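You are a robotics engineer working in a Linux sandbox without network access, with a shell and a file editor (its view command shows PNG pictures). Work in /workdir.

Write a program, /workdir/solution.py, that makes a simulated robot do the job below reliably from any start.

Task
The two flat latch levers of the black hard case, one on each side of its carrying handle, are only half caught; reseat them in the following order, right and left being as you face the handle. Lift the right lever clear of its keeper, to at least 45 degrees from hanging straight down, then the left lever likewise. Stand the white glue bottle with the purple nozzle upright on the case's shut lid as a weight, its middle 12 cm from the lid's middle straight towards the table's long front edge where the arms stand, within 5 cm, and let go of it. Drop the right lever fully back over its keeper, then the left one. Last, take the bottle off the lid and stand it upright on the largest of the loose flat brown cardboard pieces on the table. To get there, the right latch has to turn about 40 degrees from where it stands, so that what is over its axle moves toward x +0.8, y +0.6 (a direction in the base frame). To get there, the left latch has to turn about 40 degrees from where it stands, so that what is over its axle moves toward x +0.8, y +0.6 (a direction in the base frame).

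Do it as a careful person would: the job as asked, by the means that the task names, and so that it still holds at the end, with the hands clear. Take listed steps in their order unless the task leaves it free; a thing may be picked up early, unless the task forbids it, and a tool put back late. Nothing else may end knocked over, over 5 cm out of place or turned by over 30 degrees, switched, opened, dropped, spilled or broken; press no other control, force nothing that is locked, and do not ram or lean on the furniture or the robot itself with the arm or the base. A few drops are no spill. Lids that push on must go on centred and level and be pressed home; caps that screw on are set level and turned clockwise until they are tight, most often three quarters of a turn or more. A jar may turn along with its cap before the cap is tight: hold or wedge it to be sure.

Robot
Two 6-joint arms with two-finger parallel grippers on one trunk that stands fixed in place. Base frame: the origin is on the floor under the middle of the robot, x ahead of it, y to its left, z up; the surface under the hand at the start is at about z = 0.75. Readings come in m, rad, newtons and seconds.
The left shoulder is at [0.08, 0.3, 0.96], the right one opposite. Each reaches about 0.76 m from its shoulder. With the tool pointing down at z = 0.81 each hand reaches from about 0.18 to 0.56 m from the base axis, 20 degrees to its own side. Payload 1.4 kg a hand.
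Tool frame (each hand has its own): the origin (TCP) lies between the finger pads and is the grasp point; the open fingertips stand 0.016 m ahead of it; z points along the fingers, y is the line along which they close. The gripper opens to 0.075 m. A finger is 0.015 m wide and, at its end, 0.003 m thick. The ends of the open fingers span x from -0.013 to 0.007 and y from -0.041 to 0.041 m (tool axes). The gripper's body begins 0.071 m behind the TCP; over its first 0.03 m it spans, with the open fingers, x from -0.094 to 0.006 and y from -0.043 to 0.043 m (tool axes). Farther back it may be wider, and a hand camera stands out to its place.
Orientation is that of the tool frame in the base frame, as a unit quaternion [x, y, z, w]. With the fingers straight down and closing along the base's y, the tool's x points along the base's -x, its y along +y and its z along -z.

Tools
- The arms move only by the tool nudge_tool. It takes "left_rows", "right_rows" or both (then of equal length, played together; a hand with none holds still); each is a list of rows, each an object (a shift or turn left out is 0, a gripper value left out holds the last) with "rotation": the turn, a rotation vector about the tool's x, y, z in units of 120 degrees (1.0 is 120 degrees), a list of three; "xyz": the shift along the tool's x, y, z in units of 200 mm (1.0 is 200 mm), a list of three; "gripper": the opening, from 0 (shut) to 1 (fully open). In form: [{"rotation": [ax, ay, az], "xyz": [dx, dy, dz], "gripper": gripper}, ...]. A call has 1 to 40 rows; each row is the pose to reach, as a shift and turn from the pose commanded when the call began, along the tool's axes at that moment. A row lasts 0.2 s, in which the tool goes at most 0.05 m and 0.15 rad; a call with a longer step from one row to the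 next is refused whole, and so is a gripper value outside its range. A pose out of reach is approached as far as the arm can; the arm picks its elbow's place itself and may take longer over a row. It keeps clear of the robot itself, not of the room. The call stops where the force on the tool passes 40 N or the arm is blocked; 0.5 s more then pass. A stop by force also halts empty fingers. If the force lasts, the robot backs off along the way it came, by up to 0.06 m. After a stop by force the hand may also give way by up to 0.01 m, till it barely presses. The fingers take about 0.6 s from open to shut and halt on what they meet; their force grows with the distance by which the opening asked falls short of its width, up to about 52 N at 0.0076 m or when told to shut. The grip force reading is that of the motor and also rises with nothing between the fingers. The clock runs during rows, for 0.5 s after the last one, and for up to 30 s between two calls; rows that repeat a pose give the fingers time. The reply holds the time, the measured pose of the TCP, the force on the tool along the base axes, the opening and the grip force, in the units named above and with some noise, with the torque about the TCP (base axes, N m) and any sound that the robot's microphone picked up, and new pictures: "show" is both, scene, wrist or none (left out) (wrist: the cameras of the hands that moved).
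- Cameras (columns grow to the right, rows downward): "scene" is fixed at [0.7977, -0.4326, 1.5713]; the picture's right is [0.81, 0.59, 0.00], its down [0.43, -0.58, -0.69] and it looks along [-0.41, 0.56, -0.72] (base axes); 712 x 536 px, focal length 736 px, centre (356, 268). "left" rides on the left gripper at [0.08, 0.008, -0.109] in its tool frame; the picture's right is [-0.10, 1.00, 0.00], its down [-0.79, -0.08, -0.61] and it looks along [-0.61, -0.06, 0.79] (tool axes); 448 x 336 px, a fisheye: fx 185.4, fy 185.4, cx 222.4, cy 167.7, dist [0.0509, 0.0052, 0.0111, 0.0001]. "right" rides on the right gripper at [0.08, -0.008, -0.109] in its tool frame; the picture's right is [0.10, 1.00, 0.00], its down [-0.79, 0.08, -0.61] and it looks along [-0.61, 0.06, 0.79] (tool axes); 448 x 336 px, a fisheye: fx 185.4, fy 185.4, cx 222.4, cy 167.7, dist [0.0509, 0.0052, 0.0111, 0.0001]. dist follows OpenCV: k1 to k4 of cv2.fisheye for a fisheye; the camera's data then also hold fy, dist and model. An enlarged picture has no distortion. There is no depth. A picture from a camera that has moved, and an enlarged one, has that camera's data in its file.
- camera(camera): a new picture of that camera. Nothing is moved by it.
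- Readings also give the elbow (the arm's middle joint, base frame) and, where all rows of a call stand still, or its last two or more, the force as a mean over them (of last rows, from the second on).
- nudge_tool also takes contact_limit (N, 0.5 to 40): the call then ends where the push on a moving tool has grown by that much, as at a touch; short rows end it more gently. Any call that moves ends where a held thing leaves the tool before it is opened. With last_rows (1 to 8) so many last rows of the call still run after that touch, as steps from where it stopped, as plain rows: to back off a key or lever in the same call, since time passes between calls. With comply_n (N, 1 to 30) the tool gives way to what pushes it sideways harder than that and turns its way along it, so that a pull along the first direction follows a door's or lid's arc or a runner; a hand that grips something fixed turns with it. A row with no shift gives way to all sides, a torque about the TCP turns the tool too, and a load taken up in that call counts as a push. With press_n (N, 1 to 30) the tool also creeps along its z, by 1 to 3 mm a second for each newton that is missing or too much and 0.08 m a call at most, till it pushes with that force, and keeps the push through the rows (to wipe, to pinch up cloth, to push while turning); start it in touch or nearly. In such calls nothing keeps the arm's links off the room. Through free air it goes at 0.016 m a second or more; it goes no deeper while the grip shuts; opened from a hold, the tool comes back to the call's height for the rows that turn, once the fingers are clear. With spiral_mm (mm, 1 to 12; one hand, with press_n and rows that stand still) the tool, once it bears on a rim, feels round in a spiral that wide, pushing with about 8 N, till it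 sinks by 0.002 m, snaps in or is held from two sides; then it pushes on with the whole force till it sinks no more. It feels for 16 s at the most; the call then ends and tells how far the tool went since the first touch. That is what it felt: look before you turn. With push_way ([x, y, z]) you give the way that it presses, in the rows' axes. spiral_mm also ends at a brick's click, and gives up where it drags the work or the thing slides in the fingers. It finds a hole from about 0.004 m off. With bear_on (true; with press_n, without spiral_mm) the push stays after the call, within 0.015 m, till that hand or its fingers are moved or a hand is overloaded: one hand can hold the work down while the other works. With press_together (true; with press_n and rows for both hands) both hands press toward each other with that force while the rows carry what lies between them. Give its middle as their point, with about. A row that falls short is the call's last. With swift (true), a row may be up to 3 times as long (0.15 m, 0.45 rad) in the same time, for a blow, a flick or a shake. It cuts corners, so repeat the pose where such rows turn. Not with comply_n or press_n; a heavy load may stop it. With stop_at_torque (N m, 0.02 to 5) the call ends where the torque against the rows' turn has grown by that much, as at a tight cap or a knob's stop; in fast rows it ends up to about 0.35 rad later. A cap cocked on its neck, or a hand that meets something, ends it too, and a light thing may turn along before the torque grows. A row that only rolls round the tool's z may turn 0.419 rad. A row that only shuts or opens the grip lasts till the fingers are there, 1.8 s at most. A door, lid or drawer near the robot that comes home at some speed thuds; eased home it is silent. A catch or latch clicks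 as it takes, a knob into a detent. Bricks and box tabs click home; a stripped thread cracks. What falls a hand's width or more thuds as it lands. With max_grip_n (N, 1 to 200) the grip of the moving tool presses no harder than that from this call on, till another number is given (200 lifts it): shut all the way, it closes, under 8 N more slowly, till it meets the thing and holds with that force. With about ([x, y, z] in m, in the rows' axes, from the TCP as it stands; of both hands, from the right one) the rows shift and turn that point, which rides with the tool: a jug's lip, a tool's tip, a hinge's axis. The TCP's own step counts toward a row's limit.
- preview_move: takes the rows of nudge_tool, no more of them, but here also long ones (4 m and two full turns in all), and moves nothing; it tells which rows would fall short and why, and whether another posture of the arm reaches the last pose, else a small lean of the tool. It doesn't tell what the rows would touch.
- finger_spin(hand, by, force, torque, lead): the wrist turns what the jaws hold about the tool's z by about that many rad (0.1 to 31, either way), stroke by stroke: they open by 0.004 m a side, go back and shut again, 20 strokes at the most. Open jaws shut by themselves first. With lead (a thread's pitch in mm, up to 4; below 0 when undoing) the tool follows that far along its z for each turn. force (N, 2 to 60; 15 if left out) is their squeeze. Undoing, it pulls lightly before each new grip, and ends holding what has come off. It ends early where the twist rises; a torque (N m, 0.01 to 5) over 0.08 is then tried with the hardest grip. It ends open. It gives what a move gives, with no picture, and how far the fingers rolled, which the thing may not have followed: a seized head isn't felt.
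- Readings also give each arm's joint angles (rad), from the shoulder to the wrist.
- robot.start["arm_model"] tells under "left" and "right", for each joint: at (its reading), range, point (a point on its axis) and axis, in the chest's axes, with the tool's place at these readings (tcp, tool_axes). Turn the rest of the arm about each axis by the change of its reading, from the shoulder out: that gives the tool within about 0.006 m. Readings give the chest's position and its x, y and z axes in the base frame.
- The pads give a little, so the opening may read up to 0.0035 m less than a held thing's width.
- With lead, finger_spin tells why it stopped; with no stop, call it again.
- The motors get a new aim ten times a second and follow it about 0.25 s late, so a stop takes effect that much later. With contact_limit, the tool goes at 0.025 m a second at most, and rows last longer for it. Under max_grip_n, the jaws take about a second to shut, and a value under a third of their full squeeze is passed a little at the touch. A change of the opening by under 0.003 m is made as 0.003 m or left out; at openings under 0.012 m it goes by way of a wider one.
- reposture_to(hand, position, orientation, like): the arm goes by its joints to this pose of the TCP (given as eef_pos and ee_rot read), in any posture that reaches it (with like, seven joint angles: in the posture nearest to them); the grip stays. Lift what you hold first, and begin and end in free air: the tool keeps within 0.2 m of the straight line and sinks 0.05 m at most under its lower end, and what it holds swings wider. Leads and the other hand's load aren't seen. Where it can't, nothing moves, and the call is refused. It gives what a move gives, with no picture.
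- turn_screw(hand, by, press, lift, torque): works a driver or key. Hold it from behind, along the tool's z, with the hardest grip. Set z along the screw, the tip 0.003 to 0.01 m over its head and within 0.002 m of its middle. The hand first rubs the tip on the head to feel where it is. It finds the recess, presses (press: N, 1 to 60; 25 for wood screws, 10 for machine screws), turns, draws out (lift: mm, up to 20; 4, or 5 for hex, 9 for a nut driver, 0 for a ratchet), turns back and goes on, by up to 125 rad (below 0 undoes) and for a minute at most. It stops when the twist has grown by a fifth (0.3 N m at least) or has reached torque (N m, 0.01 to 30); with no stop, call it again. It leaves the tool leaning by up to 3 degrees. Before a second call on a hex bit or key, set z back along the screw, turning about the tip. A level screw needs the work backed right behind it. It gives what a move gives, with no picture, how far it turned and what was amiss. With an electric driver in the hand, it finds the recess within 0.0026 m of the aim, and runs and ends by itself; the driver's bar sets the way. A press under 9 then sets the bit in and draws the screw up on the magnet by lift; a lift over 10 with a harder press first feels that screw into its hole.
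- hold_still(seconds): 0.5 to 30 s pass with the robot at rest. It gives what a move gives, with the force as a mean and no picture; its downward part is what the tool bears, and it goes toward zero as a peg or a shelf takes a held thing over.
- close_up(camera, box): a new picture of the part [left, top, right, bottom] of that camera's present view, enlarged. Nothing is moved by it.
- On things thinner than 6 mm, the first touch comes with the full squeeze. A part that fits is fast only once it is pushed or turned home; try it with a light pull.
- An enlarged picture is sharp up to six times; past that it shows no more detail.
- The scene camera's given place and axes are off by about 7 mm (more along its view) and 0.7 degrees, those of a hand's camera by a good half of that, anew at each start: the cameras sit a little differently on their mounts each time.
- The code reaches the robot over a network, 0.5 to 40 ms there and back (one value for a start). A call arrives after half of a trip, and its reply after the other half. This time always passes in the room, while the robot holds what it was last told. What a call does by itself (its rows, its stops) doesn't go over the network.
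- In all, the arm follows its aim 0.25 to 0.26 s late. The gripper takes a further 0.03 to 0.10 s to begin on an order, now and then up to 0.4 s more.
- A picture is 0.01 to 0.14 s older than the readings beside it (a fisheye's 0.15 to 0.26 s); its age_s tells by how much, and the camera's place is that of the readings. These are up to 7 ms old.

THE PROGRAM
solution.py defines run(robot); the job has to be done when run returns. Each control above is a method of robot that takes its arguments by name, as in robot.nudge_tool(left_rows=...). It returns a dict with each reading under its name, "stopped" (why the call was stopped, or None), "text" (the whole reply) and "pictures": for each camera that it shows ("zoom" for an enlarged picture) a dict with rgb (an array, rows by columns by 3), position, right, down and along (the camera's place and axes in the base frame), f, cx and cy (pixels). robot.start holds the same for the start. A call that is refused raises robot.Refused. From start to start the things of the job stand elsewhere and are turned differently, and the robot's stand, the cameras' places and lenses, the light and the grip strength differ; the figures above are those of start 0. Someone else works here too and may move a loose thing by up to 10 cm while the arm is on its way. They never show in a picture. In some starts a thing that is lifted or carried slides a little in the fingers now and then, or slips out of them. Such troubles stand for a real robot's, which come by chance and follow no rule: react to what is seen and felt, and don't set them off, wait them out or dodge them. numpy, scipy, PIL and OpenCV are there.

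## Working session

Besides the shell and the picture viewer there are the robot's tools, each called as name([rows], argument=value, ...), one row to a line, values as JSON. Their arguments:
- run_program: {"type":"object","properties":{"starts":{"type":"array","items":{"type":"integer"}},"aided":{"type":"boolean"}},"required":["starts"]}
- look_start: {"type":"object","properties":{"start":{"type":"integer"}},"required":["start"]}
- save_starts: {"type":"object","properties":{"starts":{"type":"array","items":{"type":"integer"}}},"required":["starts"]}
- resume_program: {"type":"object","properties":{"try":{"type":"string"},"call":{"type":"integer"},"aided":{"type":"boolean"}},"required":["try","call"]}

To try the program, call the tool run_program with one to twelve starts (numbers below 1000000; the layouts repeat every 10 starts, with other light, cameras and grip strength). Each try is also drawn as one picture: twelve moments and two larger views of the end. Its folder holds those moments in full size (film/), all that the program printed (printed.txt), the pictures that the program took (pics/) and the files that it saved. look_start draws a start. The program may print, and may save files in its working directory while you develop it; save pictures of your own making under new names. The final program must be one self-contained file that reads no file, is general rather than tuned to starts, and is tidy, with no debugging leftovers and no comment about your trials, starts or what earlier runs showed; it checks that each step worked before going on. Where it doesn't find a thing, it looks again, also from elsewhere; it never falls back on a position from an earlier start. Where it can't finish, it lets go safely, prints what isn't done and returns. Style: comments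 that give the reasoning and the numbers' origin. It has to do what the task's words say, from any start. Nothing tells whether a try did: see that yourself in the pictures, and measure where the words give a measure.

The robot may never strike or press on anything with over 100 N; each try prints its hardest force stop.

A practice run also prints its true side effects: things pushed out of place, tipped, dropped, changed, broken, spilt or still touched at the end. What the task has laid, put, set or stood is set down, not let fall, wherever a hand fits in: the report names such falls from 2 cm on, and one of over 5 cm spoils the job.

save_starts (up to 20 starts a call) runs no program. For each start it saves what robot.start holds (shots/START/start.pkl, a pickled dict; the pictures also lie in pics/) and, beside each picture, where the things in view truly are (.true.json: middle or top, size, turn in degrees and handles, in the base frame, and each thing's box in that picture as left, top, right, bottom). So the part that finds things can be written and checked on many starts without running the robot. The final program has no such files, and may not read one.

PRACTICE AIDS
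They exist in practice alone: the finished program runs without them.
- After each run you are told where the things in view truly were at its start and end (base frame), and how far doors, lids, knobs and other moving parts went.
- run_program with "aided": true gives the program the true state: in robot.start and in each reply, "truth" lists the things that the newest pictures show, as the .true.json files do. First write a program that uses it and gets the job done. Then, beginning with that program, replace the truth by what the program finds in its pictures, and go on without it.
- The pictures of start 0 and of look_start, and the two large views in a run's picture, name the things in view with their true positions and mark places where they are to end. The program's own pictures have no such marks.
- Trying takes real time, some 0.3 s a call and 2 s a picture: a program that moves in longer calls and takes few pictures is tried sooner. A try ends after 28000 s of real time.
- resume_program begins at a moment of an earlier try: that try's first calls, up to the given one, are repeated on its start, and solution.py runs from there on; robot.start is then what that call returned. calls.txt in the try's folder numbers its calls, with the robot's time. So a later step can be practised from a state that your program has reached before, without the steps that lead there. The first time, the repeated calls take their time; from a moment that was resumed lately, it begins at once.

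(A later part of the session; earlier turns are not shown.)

```bash
cd /workdir; cat src/d_arm.py; cat dev/hook.py
```

```text
# ---------------------------------------------------------------- the arms

OPEN = 0.075
# Boxes of the hand camera's picture: the widest one that enlarges well, which holds the fingers
# and what lies before them.
WIDE = [104, 30, 344, 270]
# A finger's outermost corner in the hand camera's view, in tool axes, and how far that lies
# outside the pad's face.
FINGERTIP = np.array([0.006, 0, 0.0155])
FINGERTIP_OUT = 0.0022
# How far each joint stops short of its aim for friction (rad), and its stiffness (N m / rad),
# from comparing readings with commands. The third entry is no joint.
FRICTION = np.array([3, 11, 0, 8, 6, 8, 5.5]) * 1e-3
STIFFNESS = np.array([80, 80, 80, 15, 15, 15])
# Balls (x, y, z, radius, in tool axes) round the gripper's body, the wrist and the camera on its
# stalk, and round one finger with y counted from its pad.
HAND_BALLS = np.array([
    (-0.02, 0, -0.088, 0.03), (-0.065, 0, -0.088, 0.03), (-0.0435, 0, -0.125, 0.035),
    (-0.0435, 0, -0.165, 0.04), (-0.09, 0, -0.166, 0.045),
    (0.08, 0, -0.109, 0.018), (0.045, 0, -0.135, 0.012), (0.01, 0, -0.16, 0.012)])
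FINGER_BALLS = np.array([(0, 0.002, 0.008, 0.01), (-0.015, 0.007, -0.025, 0.018),
                         (-0.028, 0.011, -0.06, 0.025)])
LINK_RADIUS = 0.042
# The beam that carries both arms, with the margin that the robot itself keeps from it.
BEAM = ((-0.15, -0.45, 0.6), (0.17, 0.45, 0.87))


class Joints:
    """An arm's kinematics, from the robot's own arm model."""
    MOVING = [0, 1, 3, 4, 5, 6]

    def __init__(self, start, side):
        model = start["arm_model"][side]
        chest = Pose(start["chest position"], np.array(start["chest axes"]).T)
        self.zero, self.range = np.array(model["at"]), np.array(model["range"])
        self.points, self.axes = chest.at(model["point"]), np.array(model["axis"]) @ chest.R.T
        self.tool = chest @ Pose(model["tcp"], squared_up(np.array(model["tool_axes"]).T))

    def forward(self, q):
        """The tool's pose, and a point and the direction of each joint's axis."""
        link = Pose(np.zeros(3), np.eye(3))
        points, axes = [], []
        for j in self.MOVING:
            points.append(link.at(self.points[j]))
            axes.append(link.R @ unit(self.axes[j]))
            R = turn(axes[-1] * (q[j] - self.zero[j]))
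            link = Pose(points[-1] - R @ points[-1], R) @ link
        return link @ self.tool, np.array(points), np.array(axes)

    def inverse(self, goal, seed=None):
        """Joint angles for a pose, and by how much they miss it (a radian counts as 0.2 m)."""
        if seed is None:
            seed = self.zero.copy()
            seed[0] = -np.radians(bearing(goal.p - self.points[0]))
            seed[4] = 0.2
        q = np.array(seed, float)
        for _ in range(40):
            tool, points, axes = self.forward(q)
            error = np.r_[goal.p - tool.p, 0.2 * turn_vector(goal.R @ tool.R.T)]
            if norm(error) < 1e-4:
                break
            J = np.vstack([np.cross(axes, tool.p - points).T, 0.2 * axes.T])
            step = J.T @ np.linalg.solve(J @ J.T + 2e-4 * np.eye(6), error)
            q[self.MOVING] += step * min(1, 0.4 / np.abs(step).max())
            q = np.clip(q, *self.range.T)
        return q, norm(error)

    def slack(self, q):
        """How far (rad) the joints are from their stops, and the elbow from being straight."""
        to_stops = np.minimum(q - self.range[:, 0], self.range[:, 1] - q)[self.MOVING]
        return min(to_stops.min(), q[3] - 0.45)


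class Arm:
    """One arm. Its poses are meant as the cameras see them: reading plus `shift` and `twist`."""

    def __init__(self, robot, side):
        self.robot, self.side, self.state = robot, side, robot.start
        self.joints = Joints(robot.start, side)
        self.shift, self.twist = np.zeros(3), np.eye(3)
        self.mount = np.zeros(3)  # how far the camera sits from its given place, in tool axes
        self.aim, self.aim_known = self.reading(), False
        x, y = (int(c) for c in View(robot.start["pictures"][side]).project(self.aim.at(FINGERTIP)))
        self.fingertip_box = [x - 80, y - 60, x + 80, y + 100]
        self.clicked = False
        self.load = None  # the bottle's pose in the tool frame while it is held
        # Raised and swung outward, the arm hides nothing from the scene camera.
        outward = 1 if side == "left" else -1
        self.rest = Pose([0.24, 0.5 * outward, 1.0], tool_axes(52 * outward, 70))

    # -- where it is

    def reading(self):
        quaternion = self.state[self.side + "_ee_rot"]
        return Pose(self.state[self.side + "_eef_pos"], Rotation.from_quat(quaternion).as_matrix())

    def corrected(self, reading):
        return Pose(reading.p + self.shift, reading.R @ self.twist)

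    def pose(self):
        return self.corrected(self.reading())

    def width(self):
        return self.state[self.side + "_width"]

    def angles(self):
        return self.joints.inverse(self.reading(), self.state[self.side + "_joint angles"])[0]

    def solve(self, goal, seed=None):
        return self.joints.inverse(Pose(goal.p - self.shift, goal.R @ self.twist.T), seed)

    def reaches(self, goal, seed=None, spare=0.1):
        """Joint angles that reach a pose with some slack (rad) to spare, or None."""
        q, miss = self.solve(goal, seed)
        return q if miss < MM and self.joints.slack(q) > spare else None

    def balls(self, q, width=OPEN):
        """Centres and radii of balls that hold the hand and both links at these angles."""
        tool, points, _ = self.joints.forward(q)
        finger = FINGER_BALLS + [0, width / 2, 0, 0]
        hand = np.vstack([HAND_BALLS, finger, finger * [1, -1, 1, 1]])
        t = np.linspace(0, 1, 6)[:, None]
        links = np.vstack([points[k] + (points[k + 1] - points[k]) * t for k in (1, 2)])
        return (np.vstack([self.corrected(tool).at(hand[:, :3]), links + self.shift]),
                np.r_[hand[:, 3], np.full(len(links), LINK_RADIUS)])

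    def room_to_beam(self, q):
        tool = self.joints.forward(q)[0]
        return room_to_box(tool.at(HAND_BALLS[:, :3]), HAND_BALLS[:, 3], BEAM)

    def raised(self, q, z, inward):
        """Joint angles with the hand lifted to the height z, tipped only as the wrist demands."""
        hand = self.corrected(self.joints.forward(q)[0])
        out = unit((hand.p - self.joints.points[0]) * [1, 1, 0])
        for nearer, tip in product((0, 0.05, 0.1), (0, 0.2, -0.2, 0.4, -0.4, 0.6)):
            goal = Pose(np.r_[hand.p[:2], z] - out * (inward + nearer),
                        turn(np.cross(UP, out) * tip) @ hand.R)
            lifted, miss = self.solve(goal, q)
            if miss < MM and self.joints.slack(lifted) > min(0.05, self.joints.slack(q) - 0.01):
                return lifted
        return q

    def correct(self, known, seen):
        """The hand's camera saw at `seen` what is known to be at `known`."""
        reading, true = self.reading(), known @ seen.inverse() @ self.pose()
        self.shift, self.twist = true.p - reading.p, reading.R.T @ true.R

    # -- moving

    def anchor(self, reading):
        """Go to a pose in free air by an absolute order.

        Rows count from the pose last commanded, which no reading tells; after this it is known.
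        """
        self.state = self.robot.reposture_to(
            hand=self.side, position=reading.p.tolist(),
            orientation=Rotation.from_matrix(reading.R).as_quat().tolist(),
            like=self.state[self.side + "_joint angles"])
        self.aim, self.aim_known = reading, True
        self._check_stop()

    def _check_stop(self):
        # Both a stop and a pose out of reach move the commanded pose to where the hand got.
        if self.state["stopped"] or self.fell_short():
            self.aim, self.aim_known = self.reading(), False
        if self.state["stopped"]:
            raise Setback(self.state["stopped"].split(";")[0])

    def fell_short(self):
        return "out of reach" in self.state["text"]

    def play(self, aims, width=None, **options):
        """Command these poses one after the other, within nudge_tool's limits for rows and calls."""
        poses = [self.aim]
        for aim in aims:
            poses += poses[-1].steps_to(aim, 0.045, 0.14)
        for first in range(1, len(poses), 40):
            batch = poses[first:first + 40]
            rows = [{"xyz": (self.aim.local(pose.p) / 0.2).tolist(),
                     "rotation": (turn_vector(self.aim.R.T @ pose.R) / np.radians(120)).tolist()}
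                    for pose in batch]
            if width is not None:
                rows[0]["gripper"] = min(width / OPEN, 1.0)
            self.state = self.robot.nudge_tool(**{self.side + "_rows": rows}, **options)
            self.aim = batch[-1]
            self.clicked |= any(line.startswith("heard") and "click" in line
                                for line in self.state["text"].splitlines())
            self._check_stop()

    def follow(self, path, push=None, trim=0, **options):
        """Go through these joint angles, pushing with `push` (N; one force, or one for each step).

        The joints are soft, so each is aimed past its goal by what friction and the push take.
        Without a push given, a held bottle's weight is borne.
        """
        if push is None:
            push = UP * BOTTLE_WEIGHT * (self.load is not None)
        last, lead, aims = self.angles(), np.zeros(7), []
        for q, force in zip(path, np.resize(push, (len(path), 3))):
            moving = np.abs(q - last) > 0.002
            lead, last = np.where(moving, np.sign(q - last), lead), np.where(moving, q, last)
            tool, points, axes = self.joints.forward(q)
            aim = q + lead * FRICTION
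            aim[Joints.MOVING] += np.cross(axes, tool.p - points) @ force / STIFFNESS
            aim = np.clip(aim, *self.joints.range.T)
            aims.append(self.joints.forward(aim)[0].moved(trim))
        self.play(aims, **options)

    def path(self, poses):
        """Joint angles for these poses, as far as the arm can follow them."""
        path = [self.angles()]
        for pose in poses:
            q, miss = self.solve(pose, path[-1])
            if miss > 0.005 or np.abs(q - path[-1]).max() > 0.6:
                break
            path.append(q)
        return path[1:] or path

    def line(self, goal, step=0.02, **options):
        self.follow(self.path(self.pose().steps_to(goal, step, 0.08)), **options)

    def settle(self, goal, tries=3, **options):
        """Go straight to a pose, and again until the hand is within 2 mm of it.

        What is left over is added to the aim only by small amounts, as it may be due to a touch.
        """
        trim = np.zeros(3)
        for _ in range(tries):
            self.line(goal, trim=trim, **options)
            left = goal.p - self.pose().p
            if norm(left) < 0.002:
                break
            trim = trim + 0.7 * np.clip(left, -0.004, 0.004)

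    def jaws(self, width, force=30):
        self.play([self.aim], width=width, max_grip_n=force)
        return self.width()

    # -- looking

    def look(self, box=None):
        if box is None:
            view = View(self.robot.camera(camera=self.side)["pictures"][self.side])
        else:
            view = View(self.robot.close_up(camera=self.side, box=box)["pictures"]["zoom"])
        tool = self.pose()
        view.pose = tool @ (self.reading().inverse() @ view.pose).moved(self.mount)
        half = self.width() / 2
        parts = [[(x, y, z) for x in (-0.094, 0.008) for y in (-0.052, 0.052) for z in (-0.069, -0.1)]]
        finger = [(0.006, 0, 0.016), (0.006, 0.003, 0.016), (-0.004, 0, 0.016), (-0.004, 0.003, 0.016),
                  (0.007, 0, -0.07), (0.007, 0.022, -0.07), (-0.06, 0, -0.07), (-0.06, 0.022, -0.07),
                  (0.007, 0.022, -0.052), (-0.055, 0, -0.05)]
        parts += [[(x, side * (half + y), z) for x, y, z in finger] for side in (1, -1)]
        for part in map(np.array, parts):
            # Points between the corners too, as the fisheye bends straight edges.
            points = np.vstack([(part[:, None] * t + part * (1 - t)).reshape(-1, 3) for t in (0.25, 0.5)])
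            view.hidden |= view.cover(tool.at(points)) > 0
        view.hidden = grown(view.hidden, 3)
        return view

    def find_mount(self):
        """Find the camera's true place on the hand from both fingertips, seen against the table.

        If something lies behind a fingertip in the picture, the hand rises a little to look again.
        """
        for rise in (0, 0.03, 0.03, 0.03):
            if rise:
                self.anchor(self.reading().moved(rise * UP))
            offset = fingertip_offset(self.look(self.fingertip_box), self.pose(), self.width())
            if offset is not None:
                self.mount = self.mount + offset
                return
        print(f"The {self.side} camera's place could not be checked; the given one is used.")


def fingertip_offset(view, tool, width):
    """How far the camera must be moved (tool axes) to see both fingertips where they are, or None."""
    rgb = view.colours()
    half = width / 2 + FINGERTIP_OUT
    size = int(view.f * 0.1)  # 14 mm at the fingertips' distance
    tips = []
    for side in (-1, 1):
        px = view.project(tool.at(FINGERTIP + [0, side * half, 0]))
        left, top = (max(0, int(c) - size) for c in px)
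        window = rgb[top:top + 3 * size, left:left + 2 * size]
        # The fingers come in from below, greyer and darker than the table beyond them.
        table = np.log(window[..., 0] + 10) + 2 * warmth(window)
        finger = table < (np.median(table[:size // 2]) + np.percentile(table, 8)) / 2
        count, labels = cv2.connectedComponents(finger.astype(np.uint8))
        if not labels[-1].any():
            return None
        ys, xs = np.nonzero(labels == np.bincount(labels[-1], minlength=count)[1:].argmax() + 1)
        tips.append([left + xs[ys <= ys.min() + 2].mean(), top + ys.min() - 0.5])
    a, b = view.rays(tips) @ tool.R
    apart = np.array([0, 2 * half, 0])
    to_a, to_b = np.linalg.lstsq(np.column_stack([-a, b]), apart, rcond=None)[0]
    offset = FINGERTIP - (to_a * a + to_b * b) / 2 - tool.local(view.pose.p)
    # A mount is off by about 4 mm, and more along its view; both tips lie on the closing line.
    return offset if norm(offset) < 0.022 and norm(to_b * b - to_a * a - apart) < 0.002 else None




# ---- dev hook
import pickle, sys, traceback
np.set_printoptions(precision=1, suppress=True, linewidth=220)
LOG = []; OUT = []
def say(*a): OUT.append(' '.join(str(x) for x in a))
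class Rec:
    def __init__(s, r): s.r = r; s.start = r.start; s.Refused = r.Refused; s.T = {}; s.last = None; s.time = 0; s.n = 0
    def __getattr__(s, k):
        def f(**kw):
            o = getattr(s.r, k)(**kw); s.n += 1; s.time = o.get('time', s.time)
            if o.get('truth'):
                s.T.update({x['name']: x for x in o['truth']}); T = s.T; b = T.get('glue bottle', {})
                m = ([T[n]['now'] for n in ('right latch', 'left latch', 'case lid') if n in T], b.get('centre'), b.get('yaw'), b.get('tilt'), T.get('cardboard sheet', {}).get('centre'), T.get('case lid', {}).get('centre'))
                if m != s.last: say('      TRUTH', *m); s.last = m
            return o
        return f
def wrap(cls, name, after):
    f = getattr(cls, name)
    def g(self, *a, **k):
        r = None
        try:
            r = f(self, *a, **k); return r
        finally: after(self, r, *a, **k)
    setattr(cls, name, g)
def enter(cls, name):
    f = getattr(cls, name)
    def g(self, *a, **k):
        say('>>', name, *[getattr(x, 'side', x) for x in a if isinstance(x, (str, Arm))], 't', R_[0].time, 'call', R_[0].n); return f(self, *a, **k)
    setattr(cls, name, g)
R_ = [None]
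def local(p): return J_[0].case.local(p) * 1e3 if J_[0].case else p
J_ = [None]
def _play(s, r, aims, **k):
    st = s.state; g = lambda n: st[s.side + '_' + n]
    extra = [l for l in st['text'].split('\n') if l and not l.startswith(('left_', 'right_', 'time', 'chest')) and 'allow a turn' not in l]
    say(' ', s.side[0], '#%d' % R_[0].n, 't', st['time'], 'p', np.round(s.pose().p * 1e3), 'nose', local(s.pose().at(NOSE)), 'lag', (s.reading().p - s.aim.p) * 1e3, 'F', g('ft_force'), 'w', g('width'), g('gripper_force'), st['stopped'] or '', extra or '')
wrap(Arm, 'play', _play)
def keep(v, side, **k):
    LOG.append(dict(side=side, time=R_[0].time, rgb=v.rgb, p=v.pose.p, R=v.pose.R, f=v.f, centre=v.centre, dist=v.dist, hidden=np.packbits(v.hidden), truth=dict(R_[0].T), **k))
wrap(Arm, 'look', lambda s, v, *a, **k: v and keep(v, s.side, tool=(s.pose().p, s.pose().R), width=s.width()))
wrap(Job, 'scene_view', lambda s, v, *a, **k: v and keep(v, 'scene'))
wrap(Arm, 'correct', lambda s, r, *a: say('   bias', s.side, s.shift * 1e3, np.degrees(turn_vector(s.twist))))
wrap(Arm, 'find_mount', lambda s, r: say('   mount', s.side, r, s.mount * 1e3))
def _ffit(s, r, guess, y, *a):
    say('   [%d] front %.2f' % (len(LOG) - 1, r[1]), (r[0].at([0, y, .09]) - guess.at([0, y, .09])) * 1e3); LOG[-1].setdefault('fronts', []).append(((guess.p, guess.R), (r[0].p, r[0].R), r[1], y))
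wrap(CaseFront, 'fit', _ffit)
wrap(CaseFront, 'lever_angle', lambda s, r, *a: say('   lever', r))
def _bfit(s, r, guess, shift, lean, tip, thorough=True):
    if thorough: say('   [%d] bottle %.2f' % (len(LOG) - 1, r[0]), (r[1].p - guess.p) * 1e3, 'lean', np.degrees(r[1].R[:2, 2])); LOG[-1].setdefault('bottles', []).append(((guess.p, guess.R), (r[1].p, r[1].R), r[0]))
wrap(BottleView, 'fit', _bfit)
wrap(BottleView, 'best_of', lambda s, r, *g: say('   [%d] best_of %.2f' % (len(LOG) - 1, r[0]), r[1].p * 1e3, 'up %.1f' % r[1].R[2, 2]))
fmt = lambda P: P and '%s %d' % (np.round(P.p * 1e3), bearing(P.R[:, 0]))
wrap(Job, 'survey', lambda s, r: say('   survey case', fmt(s.case), 'bottle', fmt(s.bottle), 'sheet', fmt(s.sheet)))
wrap(Job, 'raise_pinched', lambda s, r, *a: say('   felt', r and round(r, 1)))
for n in ('meet_case', 'lift_lever', 'shut_lever', 'take_bottle', 'put_bottle', 'lower', 'put_aside', 'stand_bottle', 'withdraw'): enter(Job, n)
_print = print
def print(*a): say('!!', *a); _print(*a)
def run(robot):
    R_[0] = Rec(robot); J_[0] = Job(R_[0])
    try: MAIN(J_[0])
    finally:
        open('trace.txt', 'w').write('\n'.join(OUT) + '\n'); pickle.dump(LOG, open('log.pkl', 'wb'))
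MAIN = Job.do
```

```bash
cd /workdir; cat src/a_geometry.py src/b_pictures.py
```

```text
"""Reseat the two latches of the hard case, with the glue bottle as a weight on its lid.

The scene camera finds the case, the bottle and the cardboard sheet. It is off by up to 3 cm
and the hands by some millimetres and degrees, so before every touch the hand's own camera
sights the thing again and the hand's reading is corrected until both agree.

Each lever is pinched by its side edges and raised along its arc, and later stroked shut with
the closed fingertips. The left hand carries the bottle, as only it reaches the lid's middle.
Lengths are in metres and angles in degrees, except in tables marked as millimetres.
"""
from contextlib import suppress
from itertools import product

import cv2
import numpy as np
from scipy.spatial.transform import Rotation

MM = 1e-3
UP = np.array([0.0, 0.0, 1.0])
TABLE = 0.75  # height of the table top, as the task gives it


class Setback(Exception):
    """A step did not go as it should; it can be tried again from a safe pose."""


# ---------------------------------------------------------------- geometry

def norm(v):
    return float(np.linalg.norm(v))


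def unit(v):
    return np.asarray(v, float) / norm(v)


def turn(vector):
    """Rotation matrix of a rotation vector (rad)."""
    return cv2.Rodrigues(np.asarray(vector, float))[0]


def turn_vector(R):
    return Rotation.from_matrix(R).as_rotvec()


def yawed(degrees):
    return turn(UP * np.radians(degrees))


def bearing(v):
    return float(np.degrees(np.arctan2(v[1], v[0])))


def squared_up(M):
    """The rotation nearest to a matrix whose entries were rounded."""
    u, _, vt = np.linalg.svd(M)
    return u @ vt


def onto(a, b):
    """The shortest rotation that takes the unit vector a to b."""
    axis = np.cross(a, b)
    return turn(axis / (norm(axis) + 1e-12) * np.arctan2(norm(axis), a @ b))


def tool_axes(heading, pitch):
    """Fingers pointing along `heading` and `pitch` below level, closing horizontally."""
    s, c = np.sin(np.radians(pitch)), np.cos(np.radians(pitch))
    return yawed(heading) @ np.array([[-s, 0, c], [0, 1, 0], [-c, 0, -s]])


def room_to_box(centres, radii, box):
    """The least distance of some balls from a box, given by its lowest and highest corner."""
    return (np.linalg.norm(centres - np.clip(centres, *box), axis=1) - radii).min()


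def ease(t):
    t = np.clip(t, 0, 1)
    return t * t * (3 - 2 * t)


class Pose:
    """A frame: its origin p and its axes, the columns of R."""

    def __init__(self, p, R):
        self.p, self.R = np.asarray(p, float), R

    def at(self, local):
        return self.p + np.asarray(local, float) @ self.R.T

    def local(self, point):
        return (np.asarray(point, float) - self.p) @ self.R

    def moved(self, by):
        return Pose(self.p + by, self.R)

    def ahead(self, distance):
        return self.moved(self.R[:, 2] * distance)

    def inverse(self):
        return Pose(-self.p @ self.R, self.R.T)

    def __matmul__(self, other):
        return Pose(self.at(other.p), self.R @ other.R)

    def steps_to(self, goal, step, angle):
        """Poses on the straight way to `goal`, at most `step` and `angle` (rad) apart."""
        w = turn_vector(goal.R @ self.R.T)
        n = int(np.ceil(max(1, norm(goal.p - self.p) / step, norm(w) / angle)))
        return [Pose(self.p + (goal.p - self.p) * k / n, turn(w * k / n) @ self.R)
                for k in range(1, n + 1)]


# ---------------------------------------------------------------- pictures

class View:
    """A picture with its camera; `hidden` marks the pixels that the robot itself covers."""

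    def __init__(self, picture):
        self.rgb = picture["rgb"]
        self.h, self.w = self.rgb.shape[:2]
        axes = np.column_stack([picture["right"], picture["down"], picture["along"]])
        self.pose = Pose(picture["position"], squared_up(axes))
        self.f, self.centre = picture["f"], np.array([picture["cx"], picture["cy"]])
        self.dist = picture.get("dist")
        self.hidden = np.zeros((self.h, self.w), bool)

    def _stretch(self, angle):
        return np.polyval(np.r_[np.asarray(self.dist)[::-1], 1], angle * angle)

    def project(self, points):
        q = self.pose.local(points)
        if self.dist is None:
            return self.centre + self.f * q[..., :2] / np.maximum(q[..., 2:], 1e-3)
        r = np.linalg.norm(q[..., :2], axis=-1, keepdims=True) + 1e-9
        angle = np.arctan2(r, q[..., 2:])
        return self.centre + self.f * q[..., :2] / r * angle * self._stretch(angle)

    def rays(self, pixels):
        d = (np.asarray(pixels, float) - self.centre) / self.f
        r = np.linalg.norm(d, axis=-1, keepdims=True) + 1e-9
        angle = np.arctan(r)
        if self.dist is not None:
            for _ in range(8):
                angle = r / self._stretch(angle)
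        return np.concatenate([d / r * np.sin(angle), np.cos(angle)], -1) @ self.pose.R.T

    def on_level(self, pixels, z):
        """Where the rays of these pixels come down to the height z."""
        d = self.rays(pixels)
        return self.pose.p + d * (z - self.pose.p[2]) / np.minimum(d[..., 2:], -1e-3)

    def pixels_per_metre(self, point):
        return self.f / norm(point - self.pose.p)

    def cover(self, points, shrink=1):
        """Mask of the convex outline of these points."""
        mask = np.zeros((self.h // shrink, self.w // shrink), np.uint8)
        px = np.clip((self.project(points) + 0.5) / shrink - 0.5, -3000, 3000)
        cv2.fillConvexPoly(mask, cv2.convexHull((px * 16).astype(np.int32)), 1, cv2.LINE_8, 4)
        return mask

    def box(self, point, radius):
        """The square of the picture that holds a ball round `point`, kept inside the picture."""
        half = min(radius * self.pixels_per_metre(point), self.h / 2)
        x, y = np.clip(self.project(point), half, [self.w - half, self.h - half])
        return [int(x - half), int(y - half), int(x + half), int(y + half)]

    def part(self, box, zoom):
        """A part of this picture, resampled by `zoom`."""
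        left, top, right, bottom = box
        way = cv2.INTER_AREA if zoom < 1 else cv2.INTER_CUBIC
        part = View.__new__(View)
        part.rgb = cv2.resize(self.rgb[top:bottom, left:right], None, fx=zoom, fy=zoom,
                              interpolation=way)
        part.h, part.w = part.rgb.shape[:2]
        part.hidden = cv2.resize(self.hidden[top:bottom, left:right].astype(np.uint8),
                                 (part.w, part.h)) > 0
        part.pose, part.dist, part.f = self.pose, self.dist, self.f * zoom
        part.centre = (self.centre - [left, top] + 0.5) * zoom - 0.5
        return part

    def halved(self):
        return self.part([0, 0, self.w, self.h], 0.5)

    def colours(self):
        return blur(self.rgb.astype(np.float32), 1)


def blur(image, sigma):
    return cv2.GaussianBlur(image, (0, 0), sigma)


def grown(mask, pixels):
    return cv2.dilate(mask.astype(np.uint8), np.ones((2 * pixels + 1,) * 2, np.uint8)) > 0


def sample(image, pixels, outside=0.0):
    """Values of a one-channel image at an array of pixel positions."""
    pixels = np.asarray(pixels, np.float32)
    values = cv2.remap(image, pixels.reshape(-1, pixels.shape[-2], 2), None, cv2.INTER_LINEAR,
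                       borderMode=cv2.BORDER_CONSTANT, borderValue=outside)
    return values.reshape(pixels.shape[:-1])


def warmth(rgb):
    """Red over blue, whatever the brightness: table above 0.5, cardboard 0.3, grey things 0."""
    return (rgb[..., 0] - rgb[..., 2]) / (rgb[..., 0] + rgb[..., 2] + 12)


def purpleness(rgb):
    """Both red and blue over green: about 0.1 on the bottle's cap, below 0 on the rest."""
    return (np.minimum(rgb[..., 0], rgb[..., 2]) - rgb[..., 1]) / (rgb.sum(-1) + 40)


class Edges:
    """Edge strength (0 to 1) in twelve directions, blurred to three levels from coarse to fine.

    Strength saturates a little above the picture's grain, so that the faint black-on-black
    edges of the case count about as much as its outline does.
    """
    DIRECTIONS = 12
    BLURS = (6, 2.5, 1)
    UNSEEN = 0.12  # about what a line scores by chance

    def __init__(self, image, hidden, faint):
        self.h, self.w = image.shape[:2]
        smooth = blur(image, 0.8)
        gx, gy = cv2.Sobel(smooth, cv2.CV_32F, 1, 0) / 8, cv2.Sobel(smooth, cv2.CV_32F, 0, 1) / 8
        y, x = np.mgrid[-5:6, -5:6]
        maps = []
        for angle in np.arange(self.DIRECTIONS) * np.pi / self.DIRECTIONS:
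            c, s = np.cos(angle), np.sin(angle)
            streak = np.exp(-(x * c + y * s) ** 2 / 0.4 - (y * c - x * s) ** 2 / 14)
            streak = (streak / streak.sum()).astype(np.float32)
            across = np.abs(cv2.filter2D(gx * c + gy * s, -1, streak))
            along = np.abs(cv2.filter2D(gy * c - gx * s, -1, streak))
            maps.append(np.maximum(np.atleast_3d(across - along).max(2), 0))
        maps = np.array(maps, np.float32)
        maps /= maps + np.float32(max(3 * np.median(maps.max(0)), faint))
        maps[:, hidden] = self.UNSEEN
        self.levels = [np.vstack([blur(m, sigma) for m in maps]) for sigma in self.BLURS]

    def along(self, pixels, tangents, level):
        """Strength at these pixels of edges that run along `tangents`."""
        normal = np.arctan2(tangents[..., 1], tangents[..., 0]) / np.pi + 0.5
        sheet = np.round(normal * self.DIRECTIONS) % self.DIRECTIONS
        values = sample(self.levels[level], pixels + np.stack([0 * sheet, sheet * self.h], -1))
        inside = ((pixels >= 0) & (pixels <= [self.w - 1, self.h - 1])).all(-1)
        return np.where(inside, values, self.UNSEEN)


def evolve(score, spread, rounds, size, first, seed=0):
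    """Differential evolution round zero: the best offset and its score.

    score(offsets, level) rates many offsets at once; `rounds` gives the number of
    generations for each level, coarse ones first.
    """
    rng = np.random.default_rng(seed)
    spread = np.asarray(spread, float)
    X = rng.normal(size=(first, len(spread))) * spread
    X[0] = 0
    for level, count in enumerate(rounds):
        S = score(X, level)
        keep = np.argsort(-S)[:size]
        X, S = X[keep], S[keep]
        for _ in range(count):
            a, b = rng.integers(size, size=(2, size))
            good = np.argsort(-S)[rng.integers(size // 5, size=size)]
            Y = (X + rng.uniform(0, 0.9, (size, 1)) * (X[good] - X)
                 + rng.uniform(0.2, 0.7, (size, 1)) * (X[a] - X[b])
                 + rng.normal(size=X.shape) * spread * 0.01)
            T = score(Y, level)
            better = T > S
            X[better], S[better] = Y[better], T[better]
    return X[S.argmax()], S.max()


def displaced(offsets, points, about):
    """The points under each offset: a shift, then a rotation vector about the point `about`."""
    R = Rotation.from_rotvec(offsets[:, 3:]).as_matrix()
    return (points - about) @ R.transpose(0, 2, 1) + (about + offsets[:, :3])[:, None]


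def displacement(offset, about):
    R = turn(offset[3:])
    return Pose(about + offset[:3] - R @ about, R)


def dotted(lines, step):
    """Points about `step` apart on lines given in millimetres: places, directions, line numbers."""
    places, directions, numbers = [], [], []
    for number, (a, b) in enumerate(np.array(lines, float) * MM):
        n = max(1, round(norm(b - a) / step))
        places += [a + (b - a) * (k + 0.5) / n for k in range(n)]
        directions += [unit(b - a)] * n
        numbers += [number] * n
    return np.array(places), np.array(directions), np.array(numbers)
```

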